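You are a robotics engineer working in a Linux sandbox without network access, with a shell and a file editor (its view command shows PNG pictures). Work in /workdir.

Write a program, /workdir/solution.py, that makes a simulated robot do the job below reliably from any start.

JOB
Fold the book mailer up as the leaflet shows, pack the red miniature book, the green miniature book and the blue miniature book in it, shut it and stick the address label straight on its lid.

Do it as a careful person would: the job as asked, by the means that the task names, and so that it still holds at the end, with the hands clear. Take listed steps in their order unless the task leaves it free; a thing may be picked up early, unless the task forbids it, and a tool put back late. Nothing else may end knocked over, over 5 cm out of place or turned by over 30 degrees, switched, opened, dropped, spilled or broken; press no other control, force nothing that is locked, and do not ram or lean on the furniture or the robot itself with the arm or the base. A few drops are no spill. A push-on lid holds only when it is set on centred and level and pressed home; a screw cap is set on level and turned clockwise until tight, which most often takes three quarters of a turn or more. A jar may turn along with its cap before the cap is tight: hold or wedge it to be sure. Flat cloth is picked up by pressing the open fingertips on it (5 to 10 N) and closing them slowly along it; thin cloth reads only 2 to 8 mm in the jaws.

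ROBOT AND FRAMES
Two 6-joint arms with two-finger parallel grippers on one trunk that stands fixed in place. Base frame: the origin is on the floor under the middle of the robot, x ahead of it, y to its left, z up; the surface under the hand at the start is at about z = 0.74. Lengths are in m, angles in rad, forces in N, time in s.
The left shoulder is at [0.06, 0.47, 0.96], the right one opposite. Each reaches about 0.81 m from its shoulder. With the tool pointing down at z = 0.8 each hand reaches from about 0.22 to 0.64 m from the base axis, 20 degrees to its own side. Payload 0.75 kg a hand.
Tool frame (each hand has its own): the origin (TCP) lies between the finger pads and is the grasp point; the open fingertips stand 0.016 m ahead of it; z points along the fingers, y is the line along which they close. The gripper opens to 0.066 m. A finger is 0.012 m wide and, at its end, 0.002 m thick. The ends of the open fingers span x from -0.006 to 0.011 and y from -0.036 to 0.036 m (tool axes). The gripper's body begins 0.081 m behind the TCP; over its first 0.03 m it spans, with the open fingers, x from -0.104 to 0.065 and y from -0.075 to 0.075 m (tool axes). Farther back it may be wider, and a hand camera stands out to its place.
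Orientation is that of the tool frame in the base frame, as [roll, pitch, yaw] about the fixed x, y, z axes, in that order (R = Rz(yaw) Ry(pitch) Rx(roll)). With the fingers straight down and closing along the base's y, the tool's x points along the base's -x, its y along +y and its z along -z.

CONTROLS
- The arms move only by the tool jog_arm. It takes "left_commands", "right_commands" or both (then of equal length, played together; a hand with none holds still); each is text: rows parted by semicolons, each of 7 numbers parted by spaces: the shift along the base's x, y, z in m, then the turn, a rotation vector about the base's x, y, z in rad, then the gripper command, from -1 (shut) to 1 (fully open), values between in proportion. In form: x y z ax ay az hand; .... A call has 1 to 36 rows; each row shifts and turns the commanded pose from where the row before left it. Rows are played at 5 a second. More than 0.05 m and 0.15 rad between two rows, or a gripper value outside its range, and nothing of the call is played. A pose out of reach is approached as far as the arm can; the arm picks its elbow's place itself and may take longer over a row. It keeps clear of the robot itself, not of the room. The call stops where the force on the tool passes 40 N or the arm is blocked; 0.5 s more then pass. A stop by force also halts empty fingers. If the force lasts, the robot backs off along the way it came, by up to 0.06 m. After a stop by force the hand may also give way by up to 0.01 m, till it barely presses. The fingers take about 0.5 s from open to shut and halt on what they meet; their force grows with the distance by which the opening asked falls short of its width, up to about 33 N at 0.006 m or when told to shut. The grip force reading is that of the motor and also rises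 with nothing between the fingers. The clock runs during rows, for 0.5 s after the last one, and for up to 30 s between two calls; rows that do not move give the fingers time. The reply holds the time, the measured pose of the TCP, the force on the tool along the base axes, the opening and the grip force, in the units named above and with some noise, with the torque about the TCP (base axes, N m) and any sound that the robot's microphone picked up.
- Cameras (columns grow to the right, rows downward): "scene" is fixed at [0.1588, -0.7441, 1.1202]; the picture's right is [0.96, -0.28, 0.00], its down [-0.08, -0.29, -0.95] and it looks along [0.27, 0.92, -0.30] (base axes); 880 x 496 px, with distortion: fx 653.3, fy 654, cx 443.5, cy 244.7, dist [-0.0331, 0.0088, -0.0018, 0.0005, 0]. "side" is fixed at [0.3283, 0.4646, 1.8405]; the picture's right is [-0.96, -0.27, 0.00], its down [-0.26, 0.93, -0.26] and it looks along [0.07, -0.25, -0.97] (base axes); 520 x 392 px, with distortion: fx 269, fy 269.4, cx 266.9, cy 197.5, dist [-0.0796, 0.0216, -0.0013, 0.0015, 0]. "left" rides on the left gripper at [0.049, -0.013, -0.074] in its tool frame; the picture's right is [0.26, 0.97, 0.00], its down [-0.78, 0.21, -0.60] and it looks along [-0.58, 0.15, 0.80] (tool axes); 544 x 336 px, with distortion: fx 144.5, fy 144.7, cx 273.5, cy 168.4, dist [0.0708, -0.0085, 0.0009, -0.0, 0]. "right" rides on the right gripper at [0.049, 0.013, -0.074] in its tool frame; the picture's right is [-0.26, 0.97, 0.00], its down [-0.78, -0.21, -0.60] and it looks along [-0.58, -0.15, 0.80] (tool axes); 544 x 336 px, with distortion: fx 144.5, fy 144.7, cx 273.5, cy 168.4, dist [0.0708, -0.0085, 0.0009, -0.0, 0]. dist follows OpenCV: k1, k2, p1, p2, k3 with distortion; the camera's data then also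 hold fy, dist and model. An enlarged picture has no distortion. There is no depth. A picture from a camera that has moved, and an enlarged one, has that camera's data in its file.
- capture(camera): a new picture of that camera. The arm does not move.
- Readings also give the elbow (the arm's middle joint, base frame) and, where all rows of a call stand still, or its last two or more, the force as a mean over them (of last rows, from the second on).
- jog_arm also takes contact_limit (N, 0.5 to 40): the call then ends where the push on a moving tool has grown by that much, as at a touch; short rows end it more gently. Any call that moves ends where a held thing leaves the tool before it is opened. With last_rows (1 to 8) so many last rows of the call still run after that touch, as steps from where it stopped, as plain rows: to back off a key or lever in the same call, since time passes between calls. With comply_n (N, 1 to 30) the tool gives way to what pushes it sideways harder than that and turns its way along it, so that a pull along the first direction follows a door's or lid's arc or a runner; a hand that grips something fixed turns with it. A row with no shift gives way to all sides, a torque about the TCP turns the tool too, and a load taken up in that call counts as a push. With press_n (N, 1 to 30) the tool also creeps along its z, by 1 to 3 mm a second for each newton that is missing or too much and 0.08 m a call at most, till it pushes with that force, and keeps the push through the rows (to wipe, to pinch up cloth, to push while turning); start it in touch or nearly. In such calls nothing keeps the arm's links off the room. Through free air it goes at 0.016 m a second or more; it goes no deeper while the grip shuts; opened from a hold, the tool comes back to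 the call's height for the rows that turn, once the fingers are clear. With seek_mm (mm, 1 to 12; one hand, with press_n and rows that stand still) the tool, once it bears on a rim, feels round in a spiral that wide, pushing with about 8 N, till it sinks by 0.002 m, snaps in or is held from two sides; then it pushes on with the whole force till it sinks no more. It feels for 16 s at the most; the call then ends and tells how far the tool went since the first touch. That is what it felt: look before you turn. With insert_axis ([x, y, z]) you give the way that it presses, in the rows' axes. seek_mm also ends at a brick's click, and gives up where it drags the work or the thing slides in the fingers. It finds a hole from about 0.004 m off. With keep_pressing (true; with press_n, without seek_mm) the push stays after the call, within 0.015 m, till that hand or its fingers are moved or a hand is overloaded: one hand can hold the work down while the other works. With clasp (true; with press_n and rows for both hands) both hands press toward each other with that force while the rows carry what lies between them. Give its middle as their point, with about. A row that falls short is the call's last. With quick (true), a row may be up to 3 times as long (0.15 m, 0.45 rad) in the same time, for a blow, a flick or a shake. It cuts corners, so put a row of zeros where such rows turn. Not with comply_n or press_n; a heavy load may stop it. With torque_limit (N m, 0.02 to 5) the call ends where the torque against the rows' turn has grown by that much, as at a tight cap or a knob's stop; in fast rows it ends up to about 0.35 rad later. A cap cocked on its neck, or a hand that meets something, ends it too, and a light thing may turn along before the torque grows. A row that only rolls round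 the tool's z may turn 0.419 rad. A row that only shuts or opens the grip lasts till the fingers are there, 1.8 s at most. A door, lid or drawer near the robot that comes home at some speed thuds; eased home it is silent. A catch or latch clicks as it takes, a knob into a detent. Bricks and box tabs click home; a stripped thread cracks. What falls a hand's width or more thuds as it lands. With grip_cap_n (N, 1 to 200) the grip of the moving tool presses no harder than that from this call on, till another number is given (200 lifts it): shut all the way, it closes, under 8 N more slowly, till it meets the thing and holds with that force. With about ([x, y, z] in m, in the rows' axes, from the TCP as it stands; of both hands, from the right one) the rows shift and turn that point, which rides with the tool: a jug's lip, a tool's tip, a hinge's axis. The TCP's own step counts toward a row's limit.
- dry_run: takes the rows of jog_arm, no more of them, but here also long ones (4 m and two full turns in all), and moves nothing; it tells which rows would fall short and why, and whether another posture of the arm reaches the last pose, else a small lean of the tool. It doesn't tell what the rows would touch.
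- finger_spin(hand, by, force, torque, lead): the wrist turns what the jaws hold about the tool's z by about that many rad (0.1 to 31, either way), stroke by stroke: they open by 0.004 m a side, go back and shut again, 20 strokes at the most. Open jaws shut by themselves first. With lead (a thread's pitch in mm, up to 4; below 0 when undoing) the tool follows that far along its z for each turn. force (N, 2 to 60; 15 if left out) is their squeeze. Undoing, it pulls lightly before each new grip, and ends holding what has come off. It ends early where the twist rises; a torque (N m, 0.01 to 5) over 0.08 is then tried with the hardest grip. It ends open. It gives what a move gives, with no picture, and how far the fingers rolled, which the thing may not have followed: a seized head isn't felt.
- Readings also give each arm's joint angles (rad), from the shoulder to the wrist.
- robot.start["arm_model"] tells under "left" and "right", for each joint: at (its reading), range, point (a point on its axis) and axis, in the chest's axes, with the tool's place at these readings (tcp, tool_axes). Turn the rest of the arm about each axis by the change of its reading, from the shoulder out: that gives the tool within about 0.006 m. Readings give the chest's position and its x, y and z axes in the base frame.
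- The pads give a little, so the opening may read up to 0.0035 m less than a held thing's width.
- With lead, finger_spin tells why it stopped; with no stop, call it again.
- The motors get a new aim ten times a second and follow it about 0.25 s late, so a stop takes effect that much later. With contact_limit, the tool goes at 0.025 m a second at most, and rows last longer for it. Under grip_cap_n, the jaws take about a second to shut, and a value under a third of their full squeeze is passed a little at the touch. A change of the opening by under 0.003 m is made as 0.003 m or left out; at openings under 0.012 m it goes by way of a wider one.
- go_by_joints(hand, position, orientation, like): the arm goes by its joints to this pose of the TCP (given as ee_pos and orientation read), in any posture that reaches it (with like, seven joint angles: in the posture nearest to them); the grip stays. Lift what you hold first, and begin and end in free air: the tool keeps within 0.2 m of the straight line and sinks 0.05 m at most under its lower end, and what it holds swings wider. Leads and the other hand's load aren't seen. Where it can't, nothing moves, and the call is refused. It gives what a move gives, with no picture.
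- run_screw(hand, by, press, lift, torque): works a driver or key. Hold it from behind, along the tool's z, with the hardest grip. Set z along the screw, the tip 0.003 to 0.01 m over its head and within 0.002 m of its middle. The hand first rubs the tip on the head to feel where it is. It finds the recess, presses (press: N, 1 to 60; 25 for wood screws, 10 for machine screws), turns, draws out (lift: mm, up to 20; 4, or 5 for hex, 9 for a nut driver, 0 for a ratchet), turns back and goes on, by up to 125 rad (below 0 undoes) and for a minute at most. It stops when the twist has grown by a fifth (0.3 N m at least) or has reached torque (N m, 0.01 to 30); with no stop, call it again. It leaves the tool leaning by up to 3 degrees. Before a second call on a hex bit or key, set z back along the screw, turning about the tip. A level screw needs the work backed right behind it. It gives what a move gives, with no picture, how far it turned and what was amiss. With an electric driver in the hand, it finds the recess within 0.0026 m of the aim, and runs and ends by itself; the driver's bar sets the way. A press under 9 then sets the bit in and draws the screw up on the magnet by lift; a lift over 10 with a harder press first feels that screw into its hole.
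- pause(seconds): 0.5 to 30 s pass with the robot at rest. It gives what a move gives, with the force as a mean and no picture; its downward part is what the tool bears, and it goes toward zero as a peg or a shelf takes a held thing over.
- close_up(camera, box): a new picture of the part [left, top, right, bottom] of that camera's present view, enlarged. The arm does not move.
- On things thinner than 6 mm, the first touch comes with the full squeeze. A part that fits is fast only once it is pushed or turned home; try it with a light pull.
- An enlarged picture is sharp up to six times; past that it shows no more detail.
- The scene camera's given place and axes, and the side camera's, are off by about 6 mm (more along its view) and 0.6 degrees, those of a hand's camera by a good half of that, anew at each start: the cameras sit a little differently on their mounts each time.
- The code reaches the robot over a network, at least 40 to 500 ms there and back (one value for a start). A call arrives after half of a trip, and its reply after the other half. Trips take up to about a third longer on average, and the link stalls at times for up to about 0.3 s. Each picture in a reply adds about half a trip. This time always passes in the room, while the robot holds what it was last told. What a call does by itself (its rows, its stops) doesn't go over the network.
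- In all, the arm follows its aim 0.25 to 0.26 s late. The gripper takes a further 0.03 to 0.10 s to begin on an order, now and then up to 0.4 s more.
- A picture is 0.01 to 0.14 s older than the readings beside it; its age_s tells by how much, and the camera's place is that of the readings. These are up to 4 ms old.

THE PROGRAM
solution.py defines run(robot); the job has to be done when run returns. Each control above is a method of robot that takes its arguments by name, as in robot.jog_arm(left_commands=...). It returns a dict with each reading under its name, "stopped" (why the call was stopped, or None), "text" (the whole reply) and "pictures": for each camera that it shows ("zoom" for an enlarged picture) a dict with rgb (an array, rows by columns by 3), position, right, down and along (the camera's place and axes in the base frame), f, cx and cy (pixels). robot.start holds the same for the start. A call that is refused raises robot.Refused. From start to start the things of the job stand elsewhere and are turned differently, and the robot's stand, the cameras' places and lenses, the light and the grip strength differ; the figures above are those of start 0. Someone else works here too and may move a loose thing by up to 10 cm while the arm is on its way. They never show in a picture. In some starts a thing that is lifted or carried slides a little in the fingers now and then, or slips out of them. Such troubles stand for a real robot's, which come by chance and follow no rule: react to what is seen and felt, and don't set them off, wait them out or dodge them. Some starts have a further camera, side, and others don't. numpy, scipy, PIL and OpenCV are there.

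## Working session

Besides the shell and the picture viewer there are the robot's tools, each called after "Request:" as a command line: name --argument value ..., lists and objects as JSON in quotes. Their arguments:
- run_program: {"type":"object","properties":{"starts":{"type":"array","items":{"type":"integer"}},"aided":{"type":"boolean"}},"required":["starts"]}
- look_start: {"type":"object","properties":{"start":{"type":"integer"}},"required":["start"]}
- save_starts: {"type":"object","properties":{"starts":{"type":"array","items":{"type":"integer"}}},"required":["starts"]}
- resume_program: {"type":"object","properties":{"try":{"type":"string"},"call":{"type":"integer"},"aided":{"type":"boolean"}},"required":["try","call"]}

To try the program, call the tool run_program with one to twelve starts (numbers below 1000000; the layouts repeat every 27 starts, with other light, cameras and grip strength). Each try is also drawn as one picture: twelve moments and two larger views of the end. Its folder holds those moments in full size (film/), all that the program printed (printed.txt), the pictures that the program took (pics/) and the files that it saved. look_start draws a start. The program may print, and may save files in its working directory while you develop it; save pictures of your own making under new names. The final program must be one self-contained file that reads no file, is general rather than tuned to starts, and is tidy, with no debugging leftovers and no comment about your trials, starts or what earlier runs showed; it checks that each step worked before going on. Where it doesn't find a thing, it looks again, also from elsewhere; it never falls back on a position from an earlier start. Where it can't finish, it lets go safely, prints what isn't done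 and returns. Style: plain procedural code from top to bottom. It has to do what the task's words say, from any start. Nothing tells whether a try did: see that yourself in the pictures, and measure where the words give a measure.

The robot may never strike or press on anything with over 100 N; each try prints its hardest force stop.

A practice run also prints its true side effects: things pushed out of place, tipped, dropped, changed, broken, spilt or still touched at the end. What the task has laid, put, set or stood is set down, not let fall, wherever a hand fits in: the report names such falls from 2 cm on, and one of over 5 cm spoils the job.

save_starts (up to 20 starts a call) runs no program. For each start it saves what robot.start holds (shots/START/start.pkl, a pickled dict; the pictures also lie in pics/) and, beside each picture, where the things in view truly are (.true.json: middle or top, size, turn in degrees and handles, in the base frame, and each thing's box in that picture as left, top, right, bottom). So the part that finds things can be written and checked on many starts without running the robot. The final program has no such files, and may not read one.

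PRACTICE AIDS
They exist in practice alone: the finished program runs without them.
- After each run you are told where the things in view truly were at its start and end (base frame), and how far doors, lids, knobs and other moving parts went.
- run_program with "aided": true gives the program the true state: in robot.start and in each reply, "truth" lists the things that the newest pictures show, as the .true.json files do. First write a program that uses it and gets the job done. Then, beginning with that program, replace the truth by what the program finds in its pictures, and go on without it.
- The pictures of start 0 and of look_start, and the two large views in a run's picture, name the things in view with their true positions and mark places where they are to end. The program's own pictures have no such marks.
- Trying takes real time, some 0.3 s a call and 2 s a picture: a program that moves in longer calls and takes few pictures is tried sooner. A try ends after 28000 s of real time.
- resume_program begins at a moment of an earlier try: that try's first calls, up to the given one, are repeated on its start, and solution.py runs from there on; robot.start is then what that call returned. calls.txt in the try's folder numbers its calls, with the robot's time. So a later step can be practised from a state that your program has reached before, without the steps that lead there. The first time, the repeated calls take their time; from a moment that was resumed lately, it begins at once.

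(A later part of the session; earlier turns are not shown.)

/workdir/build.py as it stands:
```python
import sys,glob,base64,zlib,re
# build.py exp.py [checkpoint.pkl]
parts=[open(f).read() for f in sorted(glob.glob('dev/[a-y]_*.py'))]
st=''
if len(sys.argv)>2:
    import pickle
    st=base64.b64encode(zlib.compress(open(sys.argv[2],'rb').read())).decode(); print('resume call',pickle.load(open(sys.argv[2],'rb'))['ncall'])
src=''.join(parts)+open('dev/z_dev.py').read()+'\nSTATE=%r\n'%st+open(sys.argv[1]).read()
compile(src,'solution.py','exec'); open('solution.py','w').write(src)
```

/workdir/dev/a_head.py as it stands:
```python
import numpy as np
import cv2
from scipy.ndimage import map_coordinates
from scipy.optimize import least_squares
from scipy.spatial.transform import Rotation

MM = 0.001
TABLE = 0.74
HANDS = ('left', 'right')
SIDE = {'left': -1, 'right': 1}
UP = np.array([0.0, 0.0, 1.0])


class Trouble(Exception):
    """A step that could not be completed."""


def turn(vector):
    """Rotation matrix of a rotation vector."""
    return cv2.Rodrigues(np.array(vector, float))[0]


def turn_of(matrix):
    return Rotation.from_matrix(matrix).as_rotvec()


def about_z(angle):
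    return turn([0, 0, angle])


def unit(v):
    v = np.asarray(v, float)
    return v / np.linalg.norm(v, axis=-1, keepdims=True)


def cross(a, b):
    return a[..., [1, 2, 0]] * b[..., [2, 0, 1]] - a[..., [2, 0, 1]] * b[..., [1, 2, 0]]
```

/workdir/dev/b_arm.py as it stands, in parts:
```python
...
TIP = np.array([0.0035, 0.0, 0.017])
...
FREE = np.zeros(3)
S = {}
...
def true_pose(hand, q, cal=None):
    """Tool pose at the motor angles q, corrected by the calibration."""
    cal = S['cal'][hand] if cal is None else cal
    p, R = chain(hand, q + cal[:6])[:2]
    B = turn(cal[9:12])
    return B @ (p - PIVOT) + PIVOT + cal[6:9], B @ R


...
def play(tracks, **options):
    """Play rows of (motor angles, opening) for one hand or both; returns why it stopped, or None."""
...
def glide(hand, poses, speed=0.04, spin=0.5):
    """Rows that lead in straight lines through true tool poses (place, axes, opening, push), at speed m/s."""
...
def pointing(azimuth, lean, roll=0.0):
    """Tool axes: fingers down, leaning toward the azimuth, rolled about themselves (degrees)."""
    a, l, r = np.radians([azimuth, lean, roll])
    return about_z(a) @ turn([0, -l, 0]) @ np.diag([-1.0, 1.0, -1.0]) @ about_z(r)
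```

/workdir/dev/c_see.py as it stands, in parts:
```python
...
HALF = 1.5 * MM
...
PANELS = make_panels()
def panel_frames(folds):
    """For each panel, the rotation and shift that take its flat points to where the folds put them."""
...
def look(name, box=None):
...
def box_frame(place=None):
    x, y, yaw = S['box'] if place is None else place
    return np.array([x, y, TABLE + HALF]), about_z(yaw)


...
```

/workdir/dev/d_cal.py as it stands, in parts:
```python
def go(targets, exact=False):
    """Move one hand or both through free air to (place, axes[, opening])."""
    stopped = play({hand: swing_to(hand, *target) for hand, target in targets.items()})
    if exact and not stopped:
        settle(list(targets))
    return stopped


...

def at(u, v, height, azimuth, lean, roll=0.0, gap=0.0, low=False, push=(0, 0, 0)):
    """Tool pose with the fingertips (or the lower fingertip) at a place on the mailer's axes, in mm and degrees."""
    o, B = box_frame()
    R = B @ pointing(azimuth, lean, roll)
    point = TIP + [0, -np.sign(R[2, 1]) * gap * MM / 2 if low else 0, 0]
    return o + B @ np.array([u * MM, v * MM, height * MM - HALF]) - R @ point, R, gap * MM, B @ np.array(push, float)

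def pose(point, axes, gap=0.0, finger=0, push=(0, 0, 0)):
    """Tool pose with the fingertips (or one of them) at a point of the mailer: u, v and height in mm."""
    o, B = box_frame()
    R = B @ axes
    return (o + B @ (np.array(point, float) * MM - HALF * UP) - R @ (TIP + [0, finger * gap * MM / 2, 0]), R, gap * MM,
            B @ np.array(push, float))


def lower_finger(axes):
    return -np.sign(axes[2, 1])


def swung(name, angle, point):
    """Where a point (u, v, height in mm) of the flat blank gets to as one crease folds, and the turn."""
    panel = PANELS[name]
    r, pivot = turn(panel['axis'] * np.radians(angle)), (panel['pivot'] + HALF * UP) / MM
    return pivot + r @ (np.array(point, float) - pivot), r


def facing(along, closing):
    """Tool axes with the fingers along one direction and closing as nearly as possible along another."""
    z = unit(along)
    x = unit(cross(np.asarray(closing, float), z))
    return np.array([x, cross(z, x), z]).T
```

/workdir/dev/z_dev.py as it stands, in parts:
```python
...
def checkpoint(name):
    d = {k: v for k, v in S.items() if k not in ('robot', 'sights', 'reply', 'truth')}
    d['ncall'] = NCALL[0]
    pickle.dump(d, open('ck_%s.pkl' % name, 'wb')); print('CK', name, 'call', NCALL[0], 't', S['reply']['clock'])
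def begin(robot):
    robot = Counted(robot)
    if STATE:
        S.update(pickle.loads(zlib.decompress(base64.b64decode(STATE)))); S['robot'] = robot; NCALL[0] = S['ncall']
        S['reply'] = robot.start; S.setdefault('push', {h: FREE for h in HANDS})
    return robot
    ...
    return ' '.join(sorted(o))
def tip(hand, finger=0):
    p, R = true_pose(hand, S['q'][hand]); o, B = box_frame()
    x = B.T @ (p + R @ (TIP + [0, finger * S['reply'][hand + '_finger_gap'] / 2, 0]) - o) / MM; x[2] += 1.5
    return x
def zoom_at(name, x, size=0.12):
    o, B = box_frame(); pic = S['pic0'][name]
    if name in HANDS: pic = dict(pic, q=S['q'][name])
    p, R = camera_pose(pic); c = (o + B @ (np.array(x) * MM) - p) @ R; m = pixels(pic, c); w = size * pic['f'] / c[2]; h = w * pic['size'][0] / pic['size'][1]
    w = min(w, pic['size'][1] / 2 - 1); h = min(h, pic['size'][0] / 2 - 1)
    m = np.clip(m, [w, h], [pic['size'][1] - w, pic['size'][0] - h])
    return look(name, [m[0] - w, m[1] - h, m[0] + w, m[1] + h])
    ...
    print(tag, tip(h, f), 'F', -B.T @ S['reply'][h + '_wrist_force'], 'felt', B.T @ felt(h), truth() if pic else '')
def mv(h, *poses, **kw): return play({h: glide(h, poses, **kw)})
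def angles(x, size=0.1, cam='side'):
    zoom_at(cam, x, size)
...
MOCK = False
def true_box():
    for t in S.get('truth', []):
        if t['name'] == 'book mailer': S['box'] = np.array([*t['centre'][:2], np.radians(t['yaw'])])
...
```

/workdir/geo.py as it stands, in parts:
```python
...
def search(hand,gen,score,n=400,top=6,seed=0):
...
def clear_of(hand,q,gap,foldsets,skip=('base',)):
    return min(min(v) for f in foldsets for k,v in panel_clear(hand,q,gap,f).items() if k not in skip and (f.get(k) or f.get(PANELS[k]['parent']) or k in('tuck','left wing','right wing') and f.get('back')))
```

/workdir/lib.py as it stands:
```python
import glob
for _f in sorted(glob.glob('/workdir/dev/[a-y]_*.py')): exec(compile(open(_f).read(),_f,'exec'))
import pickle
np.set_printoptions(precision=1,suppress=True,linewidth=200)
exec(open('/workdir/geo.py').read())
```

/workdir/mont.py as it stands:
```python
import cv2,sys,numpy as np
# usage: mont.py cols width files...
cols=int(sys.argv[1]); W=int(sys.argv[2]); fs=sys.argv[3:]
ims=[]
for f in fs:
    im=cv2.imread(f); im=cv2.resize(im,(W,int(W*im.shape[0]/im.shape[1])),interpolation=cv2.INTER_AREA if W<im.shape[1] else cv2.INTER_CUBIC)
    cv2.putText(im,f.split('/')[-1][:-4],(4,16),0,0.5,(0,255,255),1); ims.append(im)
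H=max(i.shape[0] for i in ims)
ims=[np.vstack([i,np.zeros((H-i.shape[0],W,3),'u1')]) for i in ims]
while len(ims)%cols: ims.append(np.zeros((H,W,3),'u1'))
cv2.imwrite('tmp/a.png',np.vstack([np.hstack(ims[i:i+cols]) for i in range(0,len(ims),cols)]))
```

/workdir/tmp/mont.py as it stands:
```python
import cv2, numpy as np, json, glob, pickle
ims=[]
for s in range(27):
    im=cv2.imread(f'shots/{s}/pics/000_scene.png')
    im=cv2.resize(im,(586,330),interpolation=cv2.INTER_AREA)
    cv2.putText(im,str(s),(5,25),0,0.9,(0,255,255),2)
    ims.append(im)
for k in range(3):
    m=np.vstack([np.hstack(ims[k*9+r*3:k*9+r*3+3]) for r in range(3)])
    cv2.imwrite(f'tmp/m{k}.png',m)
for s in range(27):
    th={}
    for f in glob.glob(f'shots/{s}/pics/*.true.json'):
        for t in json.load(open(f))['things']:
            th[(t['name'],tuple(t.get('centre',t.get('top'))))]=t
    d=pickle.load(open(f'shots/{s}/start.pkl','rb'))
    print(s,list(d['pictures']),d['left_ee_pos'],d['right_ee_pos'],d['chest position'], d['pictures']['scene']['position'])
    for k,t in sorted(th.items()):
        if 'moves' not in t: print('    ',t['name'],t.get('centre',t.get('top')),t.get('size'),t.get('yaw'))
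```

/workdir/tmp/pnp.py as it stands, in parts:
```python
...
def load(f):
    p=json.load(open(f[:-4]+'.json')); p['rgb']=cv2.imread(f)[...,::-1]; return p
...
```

```bash
cd /workdir && cat > tmp/loc.py <<'E'
import json,glob,numpy as np,collections
acc=collections.defaultdict(list)
for f in glob.glob('shots/*/pics/*.true.json'):
    T=json.load(open(f))['things']; b=[t for t in T if t['name']=='book mailer']
    if not b: continue
    a=np.radians(b[0]['yaw']); R=np.array([[np.cos(a),-np.sin(a)],[np.sin(a),np.cos(a)]])
    for t in T:
        if 'now' in t: acc[t['name'][12:]].append(np.r_[(np.array(t['centre'][:2])-b[0]['centre'][:2])@R,t['shut_open']])
for k,v in acc.items(): print(k,(np.mean(v,0)*[1000,1000,1,1]).round(1),len(v))
E
python3 tmp/loc.py
```

```text
front wall [ -0.  -82.7  90.    0. ] 100
right outer wall [1.35e+02 1.00e-01 9.00e+01 0.00e+00] 108
back wall [-0.2 83.2 90.   0. ] 100
right front ear [122.5 -81.3  90.    0. ] 108
right back ear [122.5  81.7  90.    0. ] 100
right wall top [1.698e+02 1.000e-01 9.000e+01 0.000e+00] 100
left front ear [-122.2  -81.9   90.     0. ] 52
left outer wall [-135.1   -0.3   90.     0. ] 48
right inner wall [203.9   0.4  90.    0. ] 88
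lid [1.000e-01 1.645e+02 9.000e+01 0.000e+00] 40
right lid wing [115.2 164.4  90.    0. ] 52
left inner wall [-203.9    0.5   90.     0. ] 64
left wall top [-169.8   -0.    90.     0. ] 28
left lid wing [-115.7  164.1   90.     0. ] 12
left back ear [-122.6   81.5   90.     0. ] 28
```

```bash
cd /workdir
python3 - <<'E'
s=open('dev/d_cal.py').read()
i=s.index('def at(u'); j=s.index('def pose(')
s=s[:i]+s[j:]
open('dev/d_cal.py','w').write(s)
s=open('dev/z_dev.py').read()
i=s.index('def tip('); j=s.index('def zoom_at')
s=s[:i]+s[j:]
s=s.replace("def mv(h, *poses, **kw): return play({h: glide(h, poses, **kw)})\n","")
i=s.index('def true_box'); s=s[:i]+'''
LOCAL={'front':(0,-82.9),'back':(0,83.1),'lid':(0,164.5),'base':(0,0)}
for _n,_s in SIDE.items(): LOCAL.update({_n+' outer':(135*_s,0),_n+' top':(169.8*_s,0),_n+' inner':(203.9*_s,0),_n+' wing':(115.4*_s,164.3),_n+' front ear':(122.5*_s,-81.6),_n+' back ear':(122.5*_s,81.6)})
def pname(t): return t['name'][12:].replace(' wall top',' top').replace(' wall','').replace('lid wing','wing') or 'base'
def true_state():
    T=[t for t in S.get('truth',[]) if t['name'].startswith('book mailer') and 'centre' in t]
    f=dict(S['folds']); f.update({pname(t):t['now'] for t in T if 'now' in t and pname(t) in PANELS}); F=panel_frames(f)
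    T=[t for t in T if pname(t) in LOCAL]
    if len(T)<3: return S['box'],f
    A=np.array([(F[pname(t)][0]@np.r_[LOCAL[pname(t)],0]*MM+F[pname(t)][1])[:2] for t in T]); Bq=np.array([t['centre'][:2] for t in T])
    a,b=A-A.mean(0),Bq-Bq.mean(0); yaw=np.arctan2((a[:,0]*b[:,1]-a[:,1]*b[:,0]).sum(),(a*b).sum())
    return np.r_[Bq.mean(0)-about_z(yaw)[:2,:2]@A.mean(0),yaw],f
def short(f): return ' '.join('%s=%.1f'%(''.join(w[0] for w in k.split()).upper(),v) for k,v in sorted(f.items()) if abs(v)>0.25)
def cheat(*cams,tag=''):
    if MOCK: return
    got={}
    for c in ('side',)+cams:
        pic=zoom_at(c,(0,30,40),0.3) if c=='side' else look(c)
        got.update({t['name']:t for t in S['truth']}); S['truth']=list(got.values())
        if c!='side': SHOTS.append((pic,len(SHOTS)))
    S['box'],S['folds']=true_state()
    for k,(pic,i) in enumerate(SHOTS):
        if not isinstance(i,tuple): SHOTS[k]=(pic,(S['box'],S['folds']))
    if SHOTS: pickle.dump(SHOTS,open('shots.pkl','wb'))
    print(' ',tag,short(S['folds']),'|',(S['box']*[1000,1000,57.296]))
SHOTS=[]
def assume(**f):
    S['folds'].update({k.replace('_',' '):v for k,v in f.items()})
'''
open('dev/z_dev.py','w').write(s)
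E
cat > dev/e_fold.py <<'E'

# ---------------------------------------------------------------- working on the mailer


def move(hand, *poses, **pace):
    return play({hand: glide(hand, poses, **pace)})


def tip(hand, finger=0):
    """Where the fingertips (or one of them) are on the mailer: u, v and height in mm."""
    p, R = true_pose(hand, S['q'][hand])
    return on_mailer((p, R, S['grip'][hand]), finger)


def on_mailer(target, finger=0):
    o, B = box_frame()
    return (B.T @ (target[0] + target[1] @ (TIP + [0, finger * target[2] / 2, 0]) - o) + HALF * UP) / MM


def withdraw(hand, by, speed=0.12):
    """Draw the fingers back along themselves by so many mm."""
    p, R = true_pose(hand, S['aim'][hand])
    return move(hand, (p - by * MM * R[:, 2], R, S['grip'][hand], FREE), speed=speed)


def hold(hand, u, v, axes, force=22, brace=(0, 0)):
    """Press the mailer onto the table with the shut fingertips."""
    move(hand, pose((u, v, 6), axes), pose((u, v, 3.5), axes, push=(0, 0, -3)), speed=0.06)
    move(hand, pose((u, v, 3.5), axes, push=(*brace, -force)))


def follow(hand, path, start, end, finger=0, speed=0.05, within=1.0, stray=None):
    """Lead a fingertip along path(angle) until it has truly come to the end; False if it strays off the path."""
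    goal = on_mailer(path(end), finger)
    tangent = on_mailer(path(end + 0.5), finger) - on_mailer(path(end - 0.5), finger)
    aim = end
    for _ in range(5):
        steps = np.linspace(start, aim, 2 + int(abs(aim - start) / 6))[1:]
        if move(hand, *[path(a) for a in steps], speed=speed):
            return False
        miss = goal - tip(hand, finger)
        lag = miss @ tangent / (tangent @ tangent)
        print('    follow', end, round(aim, 1), miss)
        if stray is not None and miss @ stray < -1:
            return False
        if lag < within:
            return True
        start, aim = aim, min(aim + 1.1 * lag, end + 35)
    return lag < 3 * within


def inward_of(name):
    panel = PANELS[name]
    return cross(panel['axis'], UP) * -1


def scoop(hand, name, point, axes, angle, force):
    """Raise a flat panel by friction: one fingertip on the table presses on its edge, then rises with it."""
    inward, finger, point = inward_of(name), lower_finger(axes), np.array([*point, 0.0])

    def path(a, push=force, out=0.0, down=0.0):
        x, r = swung(name, a, point - out * inward)
        return pose(x, axes, 50, finger, push * r @ inward - down * UP)

    move(hand, pose(point - 4 * inward + 3 * UP, axes, 50, finger), path(0, 0, 3, 2), path(0, 3, 0, 3), path(0, force, 0, 2),
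         speed=0.02)
    print('    touch', tip(hand, finger))
    return follow(hand, path, 0, angle, finger, speed=0.02, stray=inward / 7), path
E
cat > exp/e13.py <<'E'
def run(robot):
    robot=begin(robot); S['folds']={}
    H=pointing(140,25,20); A=pointing(0,10,-90); f=lower_finger(A)
    print(inward_of('left wing'),inward_of('front'),inward_of('right outer'))
    go({'right':pose((75,165,20),H)[:3],'left':pose((-153,174,12),A,50,f)[:3]},True)
    hold('right',75,165,H,brace=(-3,0)); cheat('left',tag='held')
    ok,path=scoop('left','left wing',(-146,174),A,26,9); cheat(tag=ok)
    move('left',path(12,4),path(8,0,8),speed=0.03); cheat(tag='rest')
    U=pointing(0,40,-90); H2=pointing(105,30,-80)
    P=lambda u,w: pose((u,180,w),U,60,f)
    withdraw('right',20); go({'left':P(-154,12)[:3],'right':pose((70,-18,20),H2)[:3]},True)
    hold('right',70,-18,H2); cheat('left',tag='held')
    move('left',P(-151,3),P(-148,1),P(-136,1),speed=0.02); print('under',tip('left',f)); cheat()
    def arc(a):
        k=np.clip(a/90,0,1); u=np.interp(a,[0,30,70,90],[-132,-125,-100,-85]); h=np.interp(a,[0,10,40,90],[-8,-16,-16,-2])
        x,r=swung('back',a,(u,180,h)); return pose(x,facing(pointing(0,40+30*k)[:,2],-f*r[:,2]),60,f)
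    for a0,a1 in ((5,30),(30,60),(60,92)):
        assume(back=a1)
        move('left',*[arc(a) for a in np.linspace(a0,a1,4)],speed=0.08); print(a1,tip('left',f)); cheat()
        if S['folds']['back']<10: return
    def low(a,v=102):
        x,r=swung('back',a,(-85,v,-1)); return pose(x,pointing(-8,68,0),60,f)
    move('left',low(80,180),low(70),speed=0.08); cheat('left',tag='low')
    for a in (100,106,112):
        assume(back=a)
        follow('left',low,a-30,a,f); cheat(tag=a)
        move('left',low(a-30)); cheat(tag='back')
        if S['folds']['back']>86 and not MOCK: break
    assume(back=90); withdraw('left',100); cheat('left','right','scene',tag='off'); checkpoint('back')
E
python3 build.py exp/e13.py runs/016_start15/ck_drag.pkl && python3 mock.py 2>&1 | grep -v follow
```

```text
resume call 30
[-1. -0. -0.] [-0. -1.  0.] [ 1. -0. -0.]
    touch [-146.  174.   -0.]
under [-136.  180.    1.]
30 [-125.   171.5   50.6]
60 [-106.3  126.1  106.8]
92 [-85.   50.5 130. ]
20 run:788 4 card right -1 lid
time 45.59999999999998
```

```bash
cd /workdir && python3 - <<'E'
s=open('dev/e_fold.py').read()
s=s.replace("""    panel = PANELS[name]
    return cross(panel['axis'], UP) * -1""","""    return cross(PANELS[name]['axis'], UP)""")
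open('dev/e_fold.py','w').write(s)
E
sed -i '/print(inward_of/d' exp/e13.py; python3 build.py exp/e13.py runs/016_start15/ck_drag.pkl && python3 mock.py -q
```

```text
resume call 30
19 follow:642 6 card right -1 lid
20 run:786 4 card right -1 lid
time 45.39999999999998
```

Request:
resume_program --try "016_start15" --call 30 --aided true

```text
start 15: the program ran to its end; ended at 91 s after 30 calls; force stops 0; side effects: parcel is still touched; picture: runs/025_start15/film.png
truly, at the start (base frame, m): book mailer middle [0.338, 0.037, 0.741], turned -91.0 degrees; miniature book middle [0.586, 0.341, 0.76], turned 4.0 degrees; book mailer inside top [0.342, 0.036, 0.743], turned -91.0 degrees; miniature book middle [0.572, 0.448, 0.76], turned 7.0 degrees; miniature book middle [0.559, 0.555, 0.76], turned 10.0 degrees; address label middle [0.358, -0.263, 0.815], turned -94.0 degrees; book mailer back wall middle [0.422, 0.036, 0.741], turned to -0.0 degrees (shut 90.0, open 0.0); book mailer right outer wall middle [0.337, -0.098, 0.741], turned to -0.0 degrees (shut 90.0, open 0.0); book mailer front wall middle [0.256, 0.037, 0.741], turned to 0.0 degrees (shut 90.0, open 0.0); book mailer right back ear middle [0.419, -0.087, 0.741], turned to 0.0 degrees (shut 90.0, open 0.0); book mailer right front ear middle [0.256, -0.085, 0.741], turned to -0.0 degrees (shut 90.0, open 0.0); book mailer right wall top middle [0.337, -0.133, 0.741], turned to -0.0 degrees (shut 90.0, open 0.0); book mailer lid middle [0.503, 0.035, 0.741], turned to -0.0 degrees (shut 90.0, open 0.0); book mailer right inner wall middle [0.336, -0.167, 0.741], turned to -0.0 degrees (shut 90.0, open 0.0); book mailer right lid wing middle [0.502, -0.08, 0.741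], turned to 0.0 degrees (shut 90.0, open 0.0); book mailer left outer wall middle [0.34, 0.172, 0.741], turned to -0.0 degrees (shut 90.0, open 0.0)
truly, at the end (base frame, m): book mailer middle [0.374, 0.045, 0.741], turned -92.0 degrees; miniature book middle [0.586, 0.341, 0.76], turned 4.0 degrees; book mailer inside top [0.378, 0.045, 0.743], turned -92.0 degrees; miniature book middle [0.572, 0.448, 0.76], turned 7.0 degrees; miniature book middle [0.559, 0.555, 0.76], turned 10.0 degrees; address label middle [0.358, -0.263, 0.815], turned -94.0 degrees; book mailer right outer wall middle [0.368, -0.09, 0.742], turned to 0.0 degrees (shut 90.0, open 0.0); book mailer right front ear middle [0.287, -0.074, 0.742], turned to 0.0 degrees (shut 90.0, open 0.0); book mailer front wall middle [0.291, 0.048, 0.742], turned to 0.0 degrees (shut 90.0, open 0.0); book mailer right wall top middle [0.367, -0.125, 0.742], turned to 0.0 degrees (shut 90.0, open 0.0); book mailer right back ear middle [0.45, -0.081, 0.743], turned to 0.1 degrees (shut 90.0, open 0.0); book mailer back wall middle [0.457, 0.042, 0.743], turned to 3.4 degrees (shut 90.0, open 0.0); book mailer left lid wing middle [0.542, 0.15, 0.759], turned to 30.5 degrees (shut 90.0, open 0.0); book mailer left back ear middle [0.46, 0.164, 0.743], turned to 0.0 degrees (shut 90.0, open 0.0); book mailer right inner wall middle [0.366, -0.159, 0.742], turned to 0.0 degrees (shut 90.0, open 0.0); book mailer left outer wall middle [0.379, 0.18, 0.742], turned to 0.0 degrees (shut 90.0, open 0.0)
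truly, parts that move: book mailer back wall turns from 90 (shut) to 0 (open) degrees: -0 at the start, -0 to 10.3 on the way, 3.4 at the end; book mailer right outer wall turns from 90 (shut) to 0 (open) degrees: -0 at the start, -0 to -0 on the way, 0 at the end; book mailer front wall turns from 90 (shut) to 0 (open) degrees: 0 at the start, 0 to 0 on the way, 0 at the end; book mailer right back ear turns from 90 (shut) to 0 (open) degrees: 0 at the start, 0 to 0.1 on the way, 0.1 at the end; book mailer right front ear turns from 90 (shut) to 0 (open) degrees: -0 at the start, -0 to -0 on the way, 0 at the end; book mailer right wall top turns from 90 (shut) to 0 (open) degrees: -0 at the start, -0 to -0 on the way, 0 at the end; book mailer lid turns from 90 (shut) to 0 (open) degrees: -0 at the start, -0 to 5.5 on the way, 5.5 at the end; book mailer right inner wall turns from 90 (shut) to 0 (open) degrees: -0 at the start, -0 to -0 on the way, 0 at the end
  held  | [379.4  46.9 -91.2]
    touch [-145.2  172.8   -0.2]
    follow 26 26 [0.9 0.7 5.2]
    follow 26 32.0 [0.7 0.9 3.6]
    follow 26 36.2 [-0.8  0.9  0.8]
  True LW=25.3 | [379.6  46.9 -91.2]
  rest LW=9.8 | [379.6  46.9 -91.2]
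  held LW=9.8 | [373.7  44.8 -92.3]
under [-139.7  181.6    1.2]
   LW=10.4 | [373.7  44.8 -92.3]
30 [-129.6  173.3   47.2]
   B=10.3 LW=32.2 L=5.5 | [373.8  44.8 -92.3]
60 [-104.3  125.3  106.8]
   B=3.4 LW=30.5 L=5.5 | [374.   44.9 -92.4]
```

```bash
cd /workdir && python3 - <<'E'
s=open('exp/e13.py').read()
s=s.replace("U=pointing(0,40,-90)","U=pointing(0,55,-90)").replace("U,60,f)","U,66,f)").replace("A,26,9)","A,24,9)")
s=s.replace("P(-151,3),P(-148,1),P(-136,1),speed=0.02)","P(-151,4),P(-148,2),P(-136,2),speed=0.02); move('left',P(-86,3),speed=0.04)")
i=s.index("    def arc(a):"); j=s.index("    for a0,a1")
s=s[:i]+"""    def arc(a):
        x,r=swung('back',a,(-86,180,0)); return pose(x,facing(pointing(0,55+15*min(1,a/45))[:,2],-f*r[:,2]),66,f)
"""+s[j:]
s=s.replace("pointing(-8,68,0),60,f","pointing(-8,68,0),66,f").replace("(60,92)","(60,86)")
open('exp/e13.py','w').write(s)
E
python3 build.py exp/e13.py runs/016_start15/ck_drag.pkl && python3 mock.py -q
```

```text
resume call 30
7 run:770 12 table left 1 rail-board
10 run:772 7 table left -6 rail-board
11 run:772 7 table left 2 rail-board
20 follow:642 6 card right -1 lid
21 run:785 4 card right -1 lid
time 47.2
```

```bash
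cd /workdir && python3 - <<'E'
s=open('dev/d_cal.py').read()
i=s.index('def pose('); j=s.index('def lower_finger')
s=s[:i]+'''def own_side(hand):
    """The mailer's origin on the table and its axes, mirrored so that u points to this hand's side."""
    o, B = box_frame()
    return o - HALF * UP, B * [SIDE[hand], 1, 1]


def pose(hand, point, axes, gap=0.0, finger=0, push=(0, 0, 0)):
    """Tool pose with the fingertips (or one of them) at a point (u, v, height in mm) on the hand's own side."""
    o, B = own_side(hand)
    R = B @ axes
    return (o + B @ np.array(point, float) * MM - R @ (TIP + [0, finger * gap * MM / 2, 0]), R * [1, SIDE[hand], 1],
            gap * MM, B @ np.array(push, float))


def tip_of(hand, target, finger=0):
    o, B = own_side(hand)
    return B.T @ (target[0] + target[1] @ (TIP + [0, SIDE[hand] * finger * target[2] / 2, 0]) - o) / MM


def tip(hand, finger=0):
    """Where the fingertips (or one of them) are: u, v and height in mm, on the hand's own side."""
    return tip_of(hand, (*true_pose(hand, S['q'][hand]), S['grip'][hand]), finger)


'''+s[j:]
s=s.replace("return -np.sign(axes[2, 1])","return -np.sign(axes[2, 1])")
open('dev/d_cal.py','w').write(s)
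s=open('dev/a_head.py').read()
s=s.replace("UP = np","OTHER = {'left': 'right', 'right': 'left'}\nUP = np")
open('dev/a_head.py','w').write(s)
E
cat > dev/e_fold.py <<'E'

# ---------------------------------------------------------------- working on the mailer


def move(hand, *poses, **pace):
    return play({hand: glide(hand, poses, **pace)})


def withdraw(hand, by, speed=0.12):
    """Draw the fingers back along themselves by so many mm."""
    p, R = true_pose(hand, S['aim'][hand])
    return move(hand, (p - by * MM * R[:, 2], R, S['grip'][hand], FREE), speed=speed)


def hold(hand, u, v, axes, force=22, brace=(0, 0)):
    """Press the mailer onto the table with the shut fingertips."""
    move(hand, pose(hand, (u, v, 6), axes), pose(hand, (u, v, 3.5), axes, push=(0, 0, -3)), speed=0.06)
    print('    hold', tip(hand), end='')
    move(hand, pose(hand, (u, v, 3.5), axes, push=(*brace, -force)))
    print(tip(hand))


def follow(hand, path, start, end, finger=0, speed=0.05, within=1.0, stray=None):
    """Lead a fingertip along path(angle) until it has truly come to the end; False if it strays off the path."""
    goal = tip_of(hand, path(end), finger)
    tangent = tip_of(hand, path(end + 0.5), finger) - tip_of(hand, path(end - 0.5), finger)
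    aim = end
    for _ in range(5):
        steps = np.linspace(start, aim, 2 + int(abs(aim - start) / 6))[1:]
        if move(hand, *[path(a) for a in steps], speed=speed):
            return False
        miss = goal - tip(hand, finger)
        lag = miss @ tangent / (tangent @ tangent)
        print('    follow', end, round(aim, 1), miss)
        if stray is not None and miss @ stray < -1:
            return False
        if lag < within:
            return True
        start, aim = aim, min(aim + 1.3 * lag, end + 35)
    return lag < 3 * within


def scoop(hand, name, point, axes, angle, force):
    """Raise a flat panel by friction: one fingertip on the table presses on its edge, then rises with it."""
    inward, finger, point = cross(PANELS[name]['axis'], UP), lower_finger(axes), np.array([*point, 0.0])

    def path(a, push=force, out=0.0, down=0.0):
        x, r = swung(name, a, point - out * inward)
        return pose(hand, x, axes, 50, finger, push * r @ inward - down * UP)

    move(hand, pose(hand, point - 4 * inward + 3 * UP, axes, 50, finger), path(0, 0, 3, 2), path(0, 3, 0, 3),
         path(0, force, 0, 2), speed=0.02)
    print('    touch', tip(hand, finger))
    return follow(hand, path, 0, angle, finger, speed=0.02, stray=inward / 7), path
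E
cat > exp/e13.py <<'E'
def run(robot):
    robot=begin(robot); S['folds']={}
    h,g='right','left'
    H=pointing(140,20,20); A=pointing(172,14,90); f=lower_finger(A)
    go({g:pose(g,(75,170,20),H)[:3],h:pose(h,(153,174,12),A,50,f)[:3]},True)
    hold(g,75,170,H,brace=(-3,0)); cheat(h,tag='held')
    ok,path=scoop(h,'right wing',(146,174),A,24,9); cheat(tag=ok)
    move(h,path(12,4),path(8,0,8),speed=0.03); cheat(tag='rest')
    U=pointing(180,55,90); H2=pointing(105,30,-80)
    P=lambda u,w: pose(h,(u,180,w),U,66,f)
    withdraw(g,20); go({h:P(154,12)[:3],g:pose(g,(70,-18,20),H2)[:3]},True)
    hold(g,70,-18,H2); cheat(h,tag='held')
    move(h,P(151,4),P(148,2),P(136,2),speed=0.02); move(h,P(86,3),speed=0.04); print('under',tip(h,f)); cheat(h)
    def arc(a):
        x,r=swung('back',a,(86,180,0)); return pose(h,x,facing(pointing(180,55+15*min(1,a/45))[:,2],-f*r[:,2]),66,f)
    for a0,a1 in ((5,30),(30,60),(60,86)):
        assume(back=a1)
        move(h,*[arc(a) for a in np.linspace(a0,a1,4)],speed=0.08); print(a1,tip(h,f)); cheat()
        if S['folds']['back']<10: return
    def low(a,v=102):
        x,r=swung('back',a,(85,v,-1)); return pose(h,x,pointing(188,68,0),66,f)
    move(h,low(80,180),low(70),speed=0.08); cheat(h,tag='low')
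    for a in (100,106,112):
        assume(back=a)
        follow(h,low,a-30,a,f); cheat(tag=a)
        move(h,low(a-30)); cheat(tag='back')
        if S['folds']['back']>86 and not MOCK: break
    assume(back=90); withdraw(h,60); cheat('left','right','scene',tag='off'); checkpoint('back')
E
python3 build.py exp/e13.py runs/016_start15/ck_drag.pkl && python3 mock.py -q -v
```

```text
resume call 30
0 run:769 17  l[33, 49, 70, 11, 40, 1] r[34, 66, 35, 11, 71, 38]
1 hold:637 3  l[33, 51, 69, 11, 38, 0]
2 hold:639 4  l[33, 51, 69, 11, 38, 0]
time 7.200000000000003Traceback (most recent call last):
  File "solution.py", line 671, in scoop
    move(hand, pose(hand, point - 4 * inward + 3 * UP, axes, 50, finger), path(0, 0, 3, 2), path(0, 3, 0, 3),
    ~~~~^^^^^^^^^^^^^^^^^^^^^^^^^^^^^^^^^^^^^^^^^^^^^^^^^^^^^^^^^^^^^^^^^^^^^^^^^^^^^^^^^^^^^^^^^^^^^^^^^^^^^
         path(0, force, 0, 2), speed=0.02)
         ^^^^^^^^^^^^^^^^^^^^^^^^^^^^^^^^^
  File "solution.py", line 626, in move
    return play({hand: glide(hand, poses, **pace)})
                       ~~~~~^^^^^^^^^^^^^^^^^^^^^
  File "solution.py", line 237, in glide
    raise Trouble('the %s hand cannot reach %s' % (hand, np.round(p, 3)))
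sol.Trouble: the right hand cannot reach [ 0.6 -0.1  0.8]
```

```bash
cd /workdir && python3 build.py exp/e13.py runs/008_start15/ck_cal.pkl && python3 mock.py -q -v
```

```text
resume call 21
0 run:769 10  l[37, 44, 80, 10, 34, 5] r[35, 55, 58, 12, 59, 37]
1 hold:637 3  l[37, 46, 80, 10, 32, 5]
2 hold:639 4  l[37, 46, 80, 10, 32, 5]
3 scoop:671 7  r[36, 57, 56, 11, 59, 37]
4 follow:650 10  r[36, 56, 54, 11, 61, 38]
5 run:772 4  r[35, 55, 58, 12, 59, 37]
6 withdraw:632 4  l[36, 43, 82, 10, 33, 5]
7 run:775 12  r[22, 52, 79, 73, 53, -29] l[65, 28, 117, -57, 24, 26]
8 hold:637 3  l[65, 31, 117, -61, 23, 31]
9 hold:639 4  l[65, 31, 117, -61, 23, 31]
10 run:777 7  r[24, 54, 76, 73, 51, -28]
11 run:777 7  r[29, 58, 67, 72, 49, -21]
12 run:782 8  r[29, 47, 84, 87, 53, -68]
13 run:782 7  r[31, 37, 101, 99, 55, -108]
14 run:782 7  r[35, 30, 114, 107, 54, -141]
15 run:786 7 table right 0 body-feeder r[32, 45, 104, 99, 59, -149]
16 follow:650 6 table right 1 body-feeder r[34, 42, 110, 103, 59, -152]
17 run:790 4 table right 0 body-feeder r[32, 45, 104, 99, 59, -149]
18 follow:650 6 table right 3 body-feeder r[35, 42, 111, 104, 59, -153]
19 run:790 4 table right 2 body-feeder r[33, 44, 105, 100, 59, -149]
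20 follow:650 6 table right 4 body-feeder; card left -1 lid r[35, 42, 112, 105, 59, -154]
21 run:790 4 table right 2 body-feeder; card left -1 lid r[33, 44, 107, 101, 59, -150]
22 withdraw:632 3 table right -21 cam-feeder r[25, 38, 113, 94, 63, -150]
time 45.80000000000001
```

```bash
cd /workdir && cat > tmp/s1.py <<'E'
exec(open('lib.py').read())
S.update(pickle.load(open('runs/008_start15/ck_cal.pkl','rb')))
S['box']=np.array([.335,.04,np.radians(-90)])
def gen(u,v,az,lean,roll): return pose('left',(u,v,4),pointing(az,lean,roll))
gen.range=[(20,85),(-32,0),(70,180),(10,45),(-120,120)]
F=[dict(back=a,lid=7) for a in (108,)]
search('left',gen,lambda q,g:min(clear_of('left',q,0,F),0.04-abs(q[3])*0.005),n=400)
E
python3 tmp/s1.py
```

```text
15 [44, -3, 70, 27, -109] [67, 41, 94, -34, 48, 7]
15 [45, 0, 106, 28, -74] [64, 34, 109, -49, 24, 22]
15 [40, -1, 113, 29, -70] [63, 33, 111, -54, 20, 24]
14 [48, -2, 72, 28, -107] [67, 40, 96, -37, 46, 9]
14 [51, -1, 78, 27, -98] [66, 38, 99, -38, 42, 14]
13 [37, -4, 112, 26, -70] [63, 34, 109, -43, 22, 14]
```

```bash
cd /workdir && sed -i 's/H2=pointing(105,30,-80)/H2=pointing(100,28,-80)/; s/(70,-18,20)/(55,-3,20)/; s/hold(g,70,-18/hold(g,55,-3/; s/def low(a,v=102)/def low(a,v=150)/; s/pointing(188,68,0)/pointing(186,68,0)/; s/for a in (100,106,112)/for a in (104,109,114)/; s/withdraw(h,60)/withdraw(h,80)/' exp/e13.py; python3 build.py exp/e13.py runs/008_start15/ck_cal.pkl && python3 mock.py -q
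```

```text
resume call 21
16 follow:650 7 card left 0 lid
17 run:790 7 card left 0 lid
18 follow:650 7 card left 4 left wing
19 run:790 7 card left 4 left wing
time 48.00000000000003
```

Request:
resume_program --try "008_start15" --call 21 --aided true

```text
start 15: the program ran to its end; ended at 113 s after 61 calls; force stops 0; side effects: parcel is still touched; picture: runs/026_start15/film.png
truly, at the start (base frame, m): book mailer middle [0.338, 0.037, 0.741], turned -91.0 degrees; miniature book middle [0.586, 0.341, 0.76], turned 4.0 degrees; book mailer inside top [0.342, 0.036, 0.743], turned -91.0 degrees; miniature book middle [0.572, 0.448, 0.76], turned 7.0 degrees; miniature book middle [0.559, 0.555, 0.76], turned 10.0 degrees; address label middle [0.358, -0.263, 0.815], turned -94.0 degrees; book mailer back wall middle [0.422, 0.036, 0.741], turned to -0.0 degrees (shut 90.0, open 0.0); book mailer right outer wall middle [0.337, -0.098, 0.741], turned to -0.0 degrees (shut 90.0, open 0.0); book mailer front wall middle [0.256, 0.037, 0.741], turned to 0.0 degrees (shut 90.0, open 0.0); book mailer right back ear middle [0.419, -0.087, 0.741], turned to 0.0 degrees (shut 90.0, open 0.0); book mailer right front ear middle [0.256, -0.085, 0.741], turned to -0.0 degrees (shut 90.0, open 0.0); book mailer right wall top middle [0.337, -0.133, 0.741], turned to -0.0 degrees (shut 90.0, open 0.0); book mailer lid middle [0.503, 0.035, 0.741], turned to -0.0 degrees (shut 90.0, open 0.0); book mailer right inner wall middle [0.336, -0.167, 0.741], turned to -0.0 degrees (shut 90.0, open 0.0); book mailer right lid wing middle [0.502, -0.08, 0.741], turned to 0.0 degrees (shut 90.0, open 0.0); book mailer left outer wall middle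 [0.34, 0.172, 0.741], turned to -0.0 degrees (shut 90.0, open 0.0)
truly, at the end (base frame, m): book mailer middle [0.309, 0.039, 0.741], turned -107.0 degrees; miniature book middle [0.586, 0.341, 0.76], turned 4.0 degrees; book mailer inside top [0.312, 0.038, 0.743], turned -107.0 degrees; miniature book middle [0.572, 0.448, 0.76], turned 7.0 degrees; miniature book middle [0.559, 0.555, 0.76], turned 10.0 degrees; address label middle [0.358, -0.263, 0.815], turned -94.0 degrees; book mailer back wall middle [0.376, 0.018, 0.766], turned to 52.0 degrees (shut 90.0, open 0.0); book mailer left outer wall middle [0.349, 0.168, 0.742], turned to 0.1 degrees (shut 90.0, open 0.0); book mailer front wall middle [0.23, 0.064, 0.742], turned to 0.1 degrees (shut 90.0, open 0.0); book mailer left back ear middle [0.412, 0.135, 0.765], turned to 0.1 degrees (shut 90.0, open 0.0); book mailer left front ear middle [0.267, 0.181, 0.742], turned to 0.0 degrees (shut 90.0, open 0.0); book mailer left wall top middle [0.359, 0.201, 0.742], turned to -0.0 degrees (shut 90.0, open 0.0); book mailer right lid wing middle [0.386, -0.105, 0.834], turned to 11.4 degrees (shut 90.0, open 0.0); book mailer right wall top middle [0.258, -0.123, 0.742], turned to -0.0 degrees (shut 90.0, open 0.0); book mailer right back ear middle [0.339, -0.099, 0.765], turned to 0.0 degrees (shut 90.0, open 0.0); book mailer right inner wall middle [0.248, -0.155, 0.742], turned to 0.0 degrees (shut 90.0, open 0.0)
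truly, parts that move: book mailer back wall turns from 90 (shut) to 0 (open) degrees: -0 at the start, -0 to 100.3 on the way, 52 at the end; book mailer right outer wall turns from 90 (shut) to 0 (open) degrees: -0 at the start, -0 to 0.1 on the way, 0 at the end; book mailer front wall turns from 90 (shut) to 0 (open) degrees: 0 at the start, 0 to 0.1 on the way, 0.1 at the end; book mailer right back ear turns from 90 (shut) to 0 (open) degrees: 0 at the start, 0 to 0 on the way, 0 at the end; book mailer right front ear turns from 90 (shut) to 0 (open) degrees: -0 at the start, -0 to -0 on the way, -0 at the end; book mailer right wall top turns from 90 (shut) to 0 (open) degrees: -0 at the start, -0 to -0 on the way, -0 at the end; book mailer lid turns from 90 (shut) to 0 (open) degrees: -0 at the start, -6.4 to 8.4 on the way, -2.9 at the end; book mailer right inner wall turns from 90 (shut) to 0 (open) degrees: -0 at the start, -0 to -0 on the way, 0 at the end
    hold [ 73.9 170.8   4.3][ 73.9 171.3   3.4]
  held  | [338.8  36.4 -90.6]
    touch [143.  172.2  -0.6]
    follow 24 24 [0.3 1.9 8.2]
    follow 24 34.3 [ 3.9  2.  -0.5]
  True RW=26.2 | [338.8  36.3 -90.6]
  rest RW=9.9 | [338.8  36.3 -90.6]
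    hold [53.7 -1.5  3.8][52.7 -1.1  3.3]
  held RW=9.9 | [331.   38.9 -89.3]
under [ 88.4 183.5   3.1]
   B=3.2 L=0.8 RW=27.5 | [331.1  38.9 -89.2]
30 [ 87.7 163.8  57.8]
   B=24.6 L=8.4 RW=15.1 | [331.3  38.9 -89.2]
60 [ 88.4 120.5 108.2]
   B=53.7 L=8.4 RW=12.0 | [331.3  38.9 -89.2]
86 [ 88.6  69.7 129.4]
   B=77.9 L=8.3 RW=11.9 | [331.2  39.  -89.2]
  low B=66.7 L=4.6 RW=11.8 | [331.3  38.9 -89.2]
    follow 104 104 [-3.7 -8.5 -3.2]
    follow 104 110.8 [-5.5 -4.6 -3.6]
    follow 104 114.7 [-6.7 -0.6 -3.3]
  104 B=97.4 L=2.2 RW=11.9 | [328.2  38.  -91.4]
  back B=71.4 L=2.2 RW=11.9 | [328.1  38.  -91.4]
    follow 109 109 [ -3.6 -15.5  -5.1]
    follow 109 121.3 [-8.4 -6.2  1. ]
    follow 109 125.6 [-8.5 -5.1  1.2]
    follow 109 128.9 [-8.9 -5.   1.8]
    follow 109 132.1 [-11.    4.1  12.1]
  109 B=99.2 L=-3.4 RW=11.9 | [ 316.7   38.1 -100. ]
  back B=77.6 L=0.7 RW=11.9 | [ 316.7   37.9 -100. ]
    follow 114 114 [ -0.8 -24.  -10.3]
    follow 114 133.7 [ -4.8 -12.1   6.9]
stopped: right hand out of reach, approached as far as the arm can: row 1 (row 1: the arm would meet the robot's body; short by 0.005 m and 0.0 rad)
  114 B=100.3 L=-6.4 RW=11.8 | [ 311.1   38.7 -105.1]
  back B=98.7 L=-2.9 RW=11.8 | [ 310.1   39.  -106.1]
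  off B=52.0 L=-2.9 RW=11.4 | [ 308.5   39.3 -107.4]
CK back call 82 t 110.6
```

```bash
cd /workdir && ls runs/026_start15/film runs/026_start15/pics | head -70 | tr '\n' ' '; python3 mont.py 3 500 $(ls runs/026_start15/pics/*zoom.png | tail -8 | head -6)
```

```text
runs/026_start15/film: 00_31s.png 01_37s.png 02_47s.png 03_54s.png 04_65s.png 05_70s.png 06_81s.png 07_87s.png 08_101s.png 09_106s.png 10_113s.png 11_113s.png  runs/026_start15/pics: 027_right.json 027_right.png 035_zoom.json 035_zoom.png 036_right.json 036_right.png 042_zoom.json 042_zoom.png 044_zoom.json 044_zoom.png 054_zoom.json 054_zoom.png 055_right.json 055_right.png 059_zoom.json 059_zoom.png 061_right.json 061_right.png 063_zoom.json 063_zoom.png 066_zoom.json 066_zoom.png 068_zoom.json 068_zoom.png 071_zoom.json 071_zoom.png 072_right.json 072_right.png 077_zoom.json 077_zoom.png 079_zoom.json 079_zoom.png 086_zoom.json 086_zoom.png 089_zoom.json 089_zoom.png 094_zoom.json 094_zoom.png 096_zoom.json 096_zoom.png 098_zoom.json 098_zoom.png 099_left.json 099_left.png 100_right.json 100_right.png 102_scene.json 102_scene.png 
```

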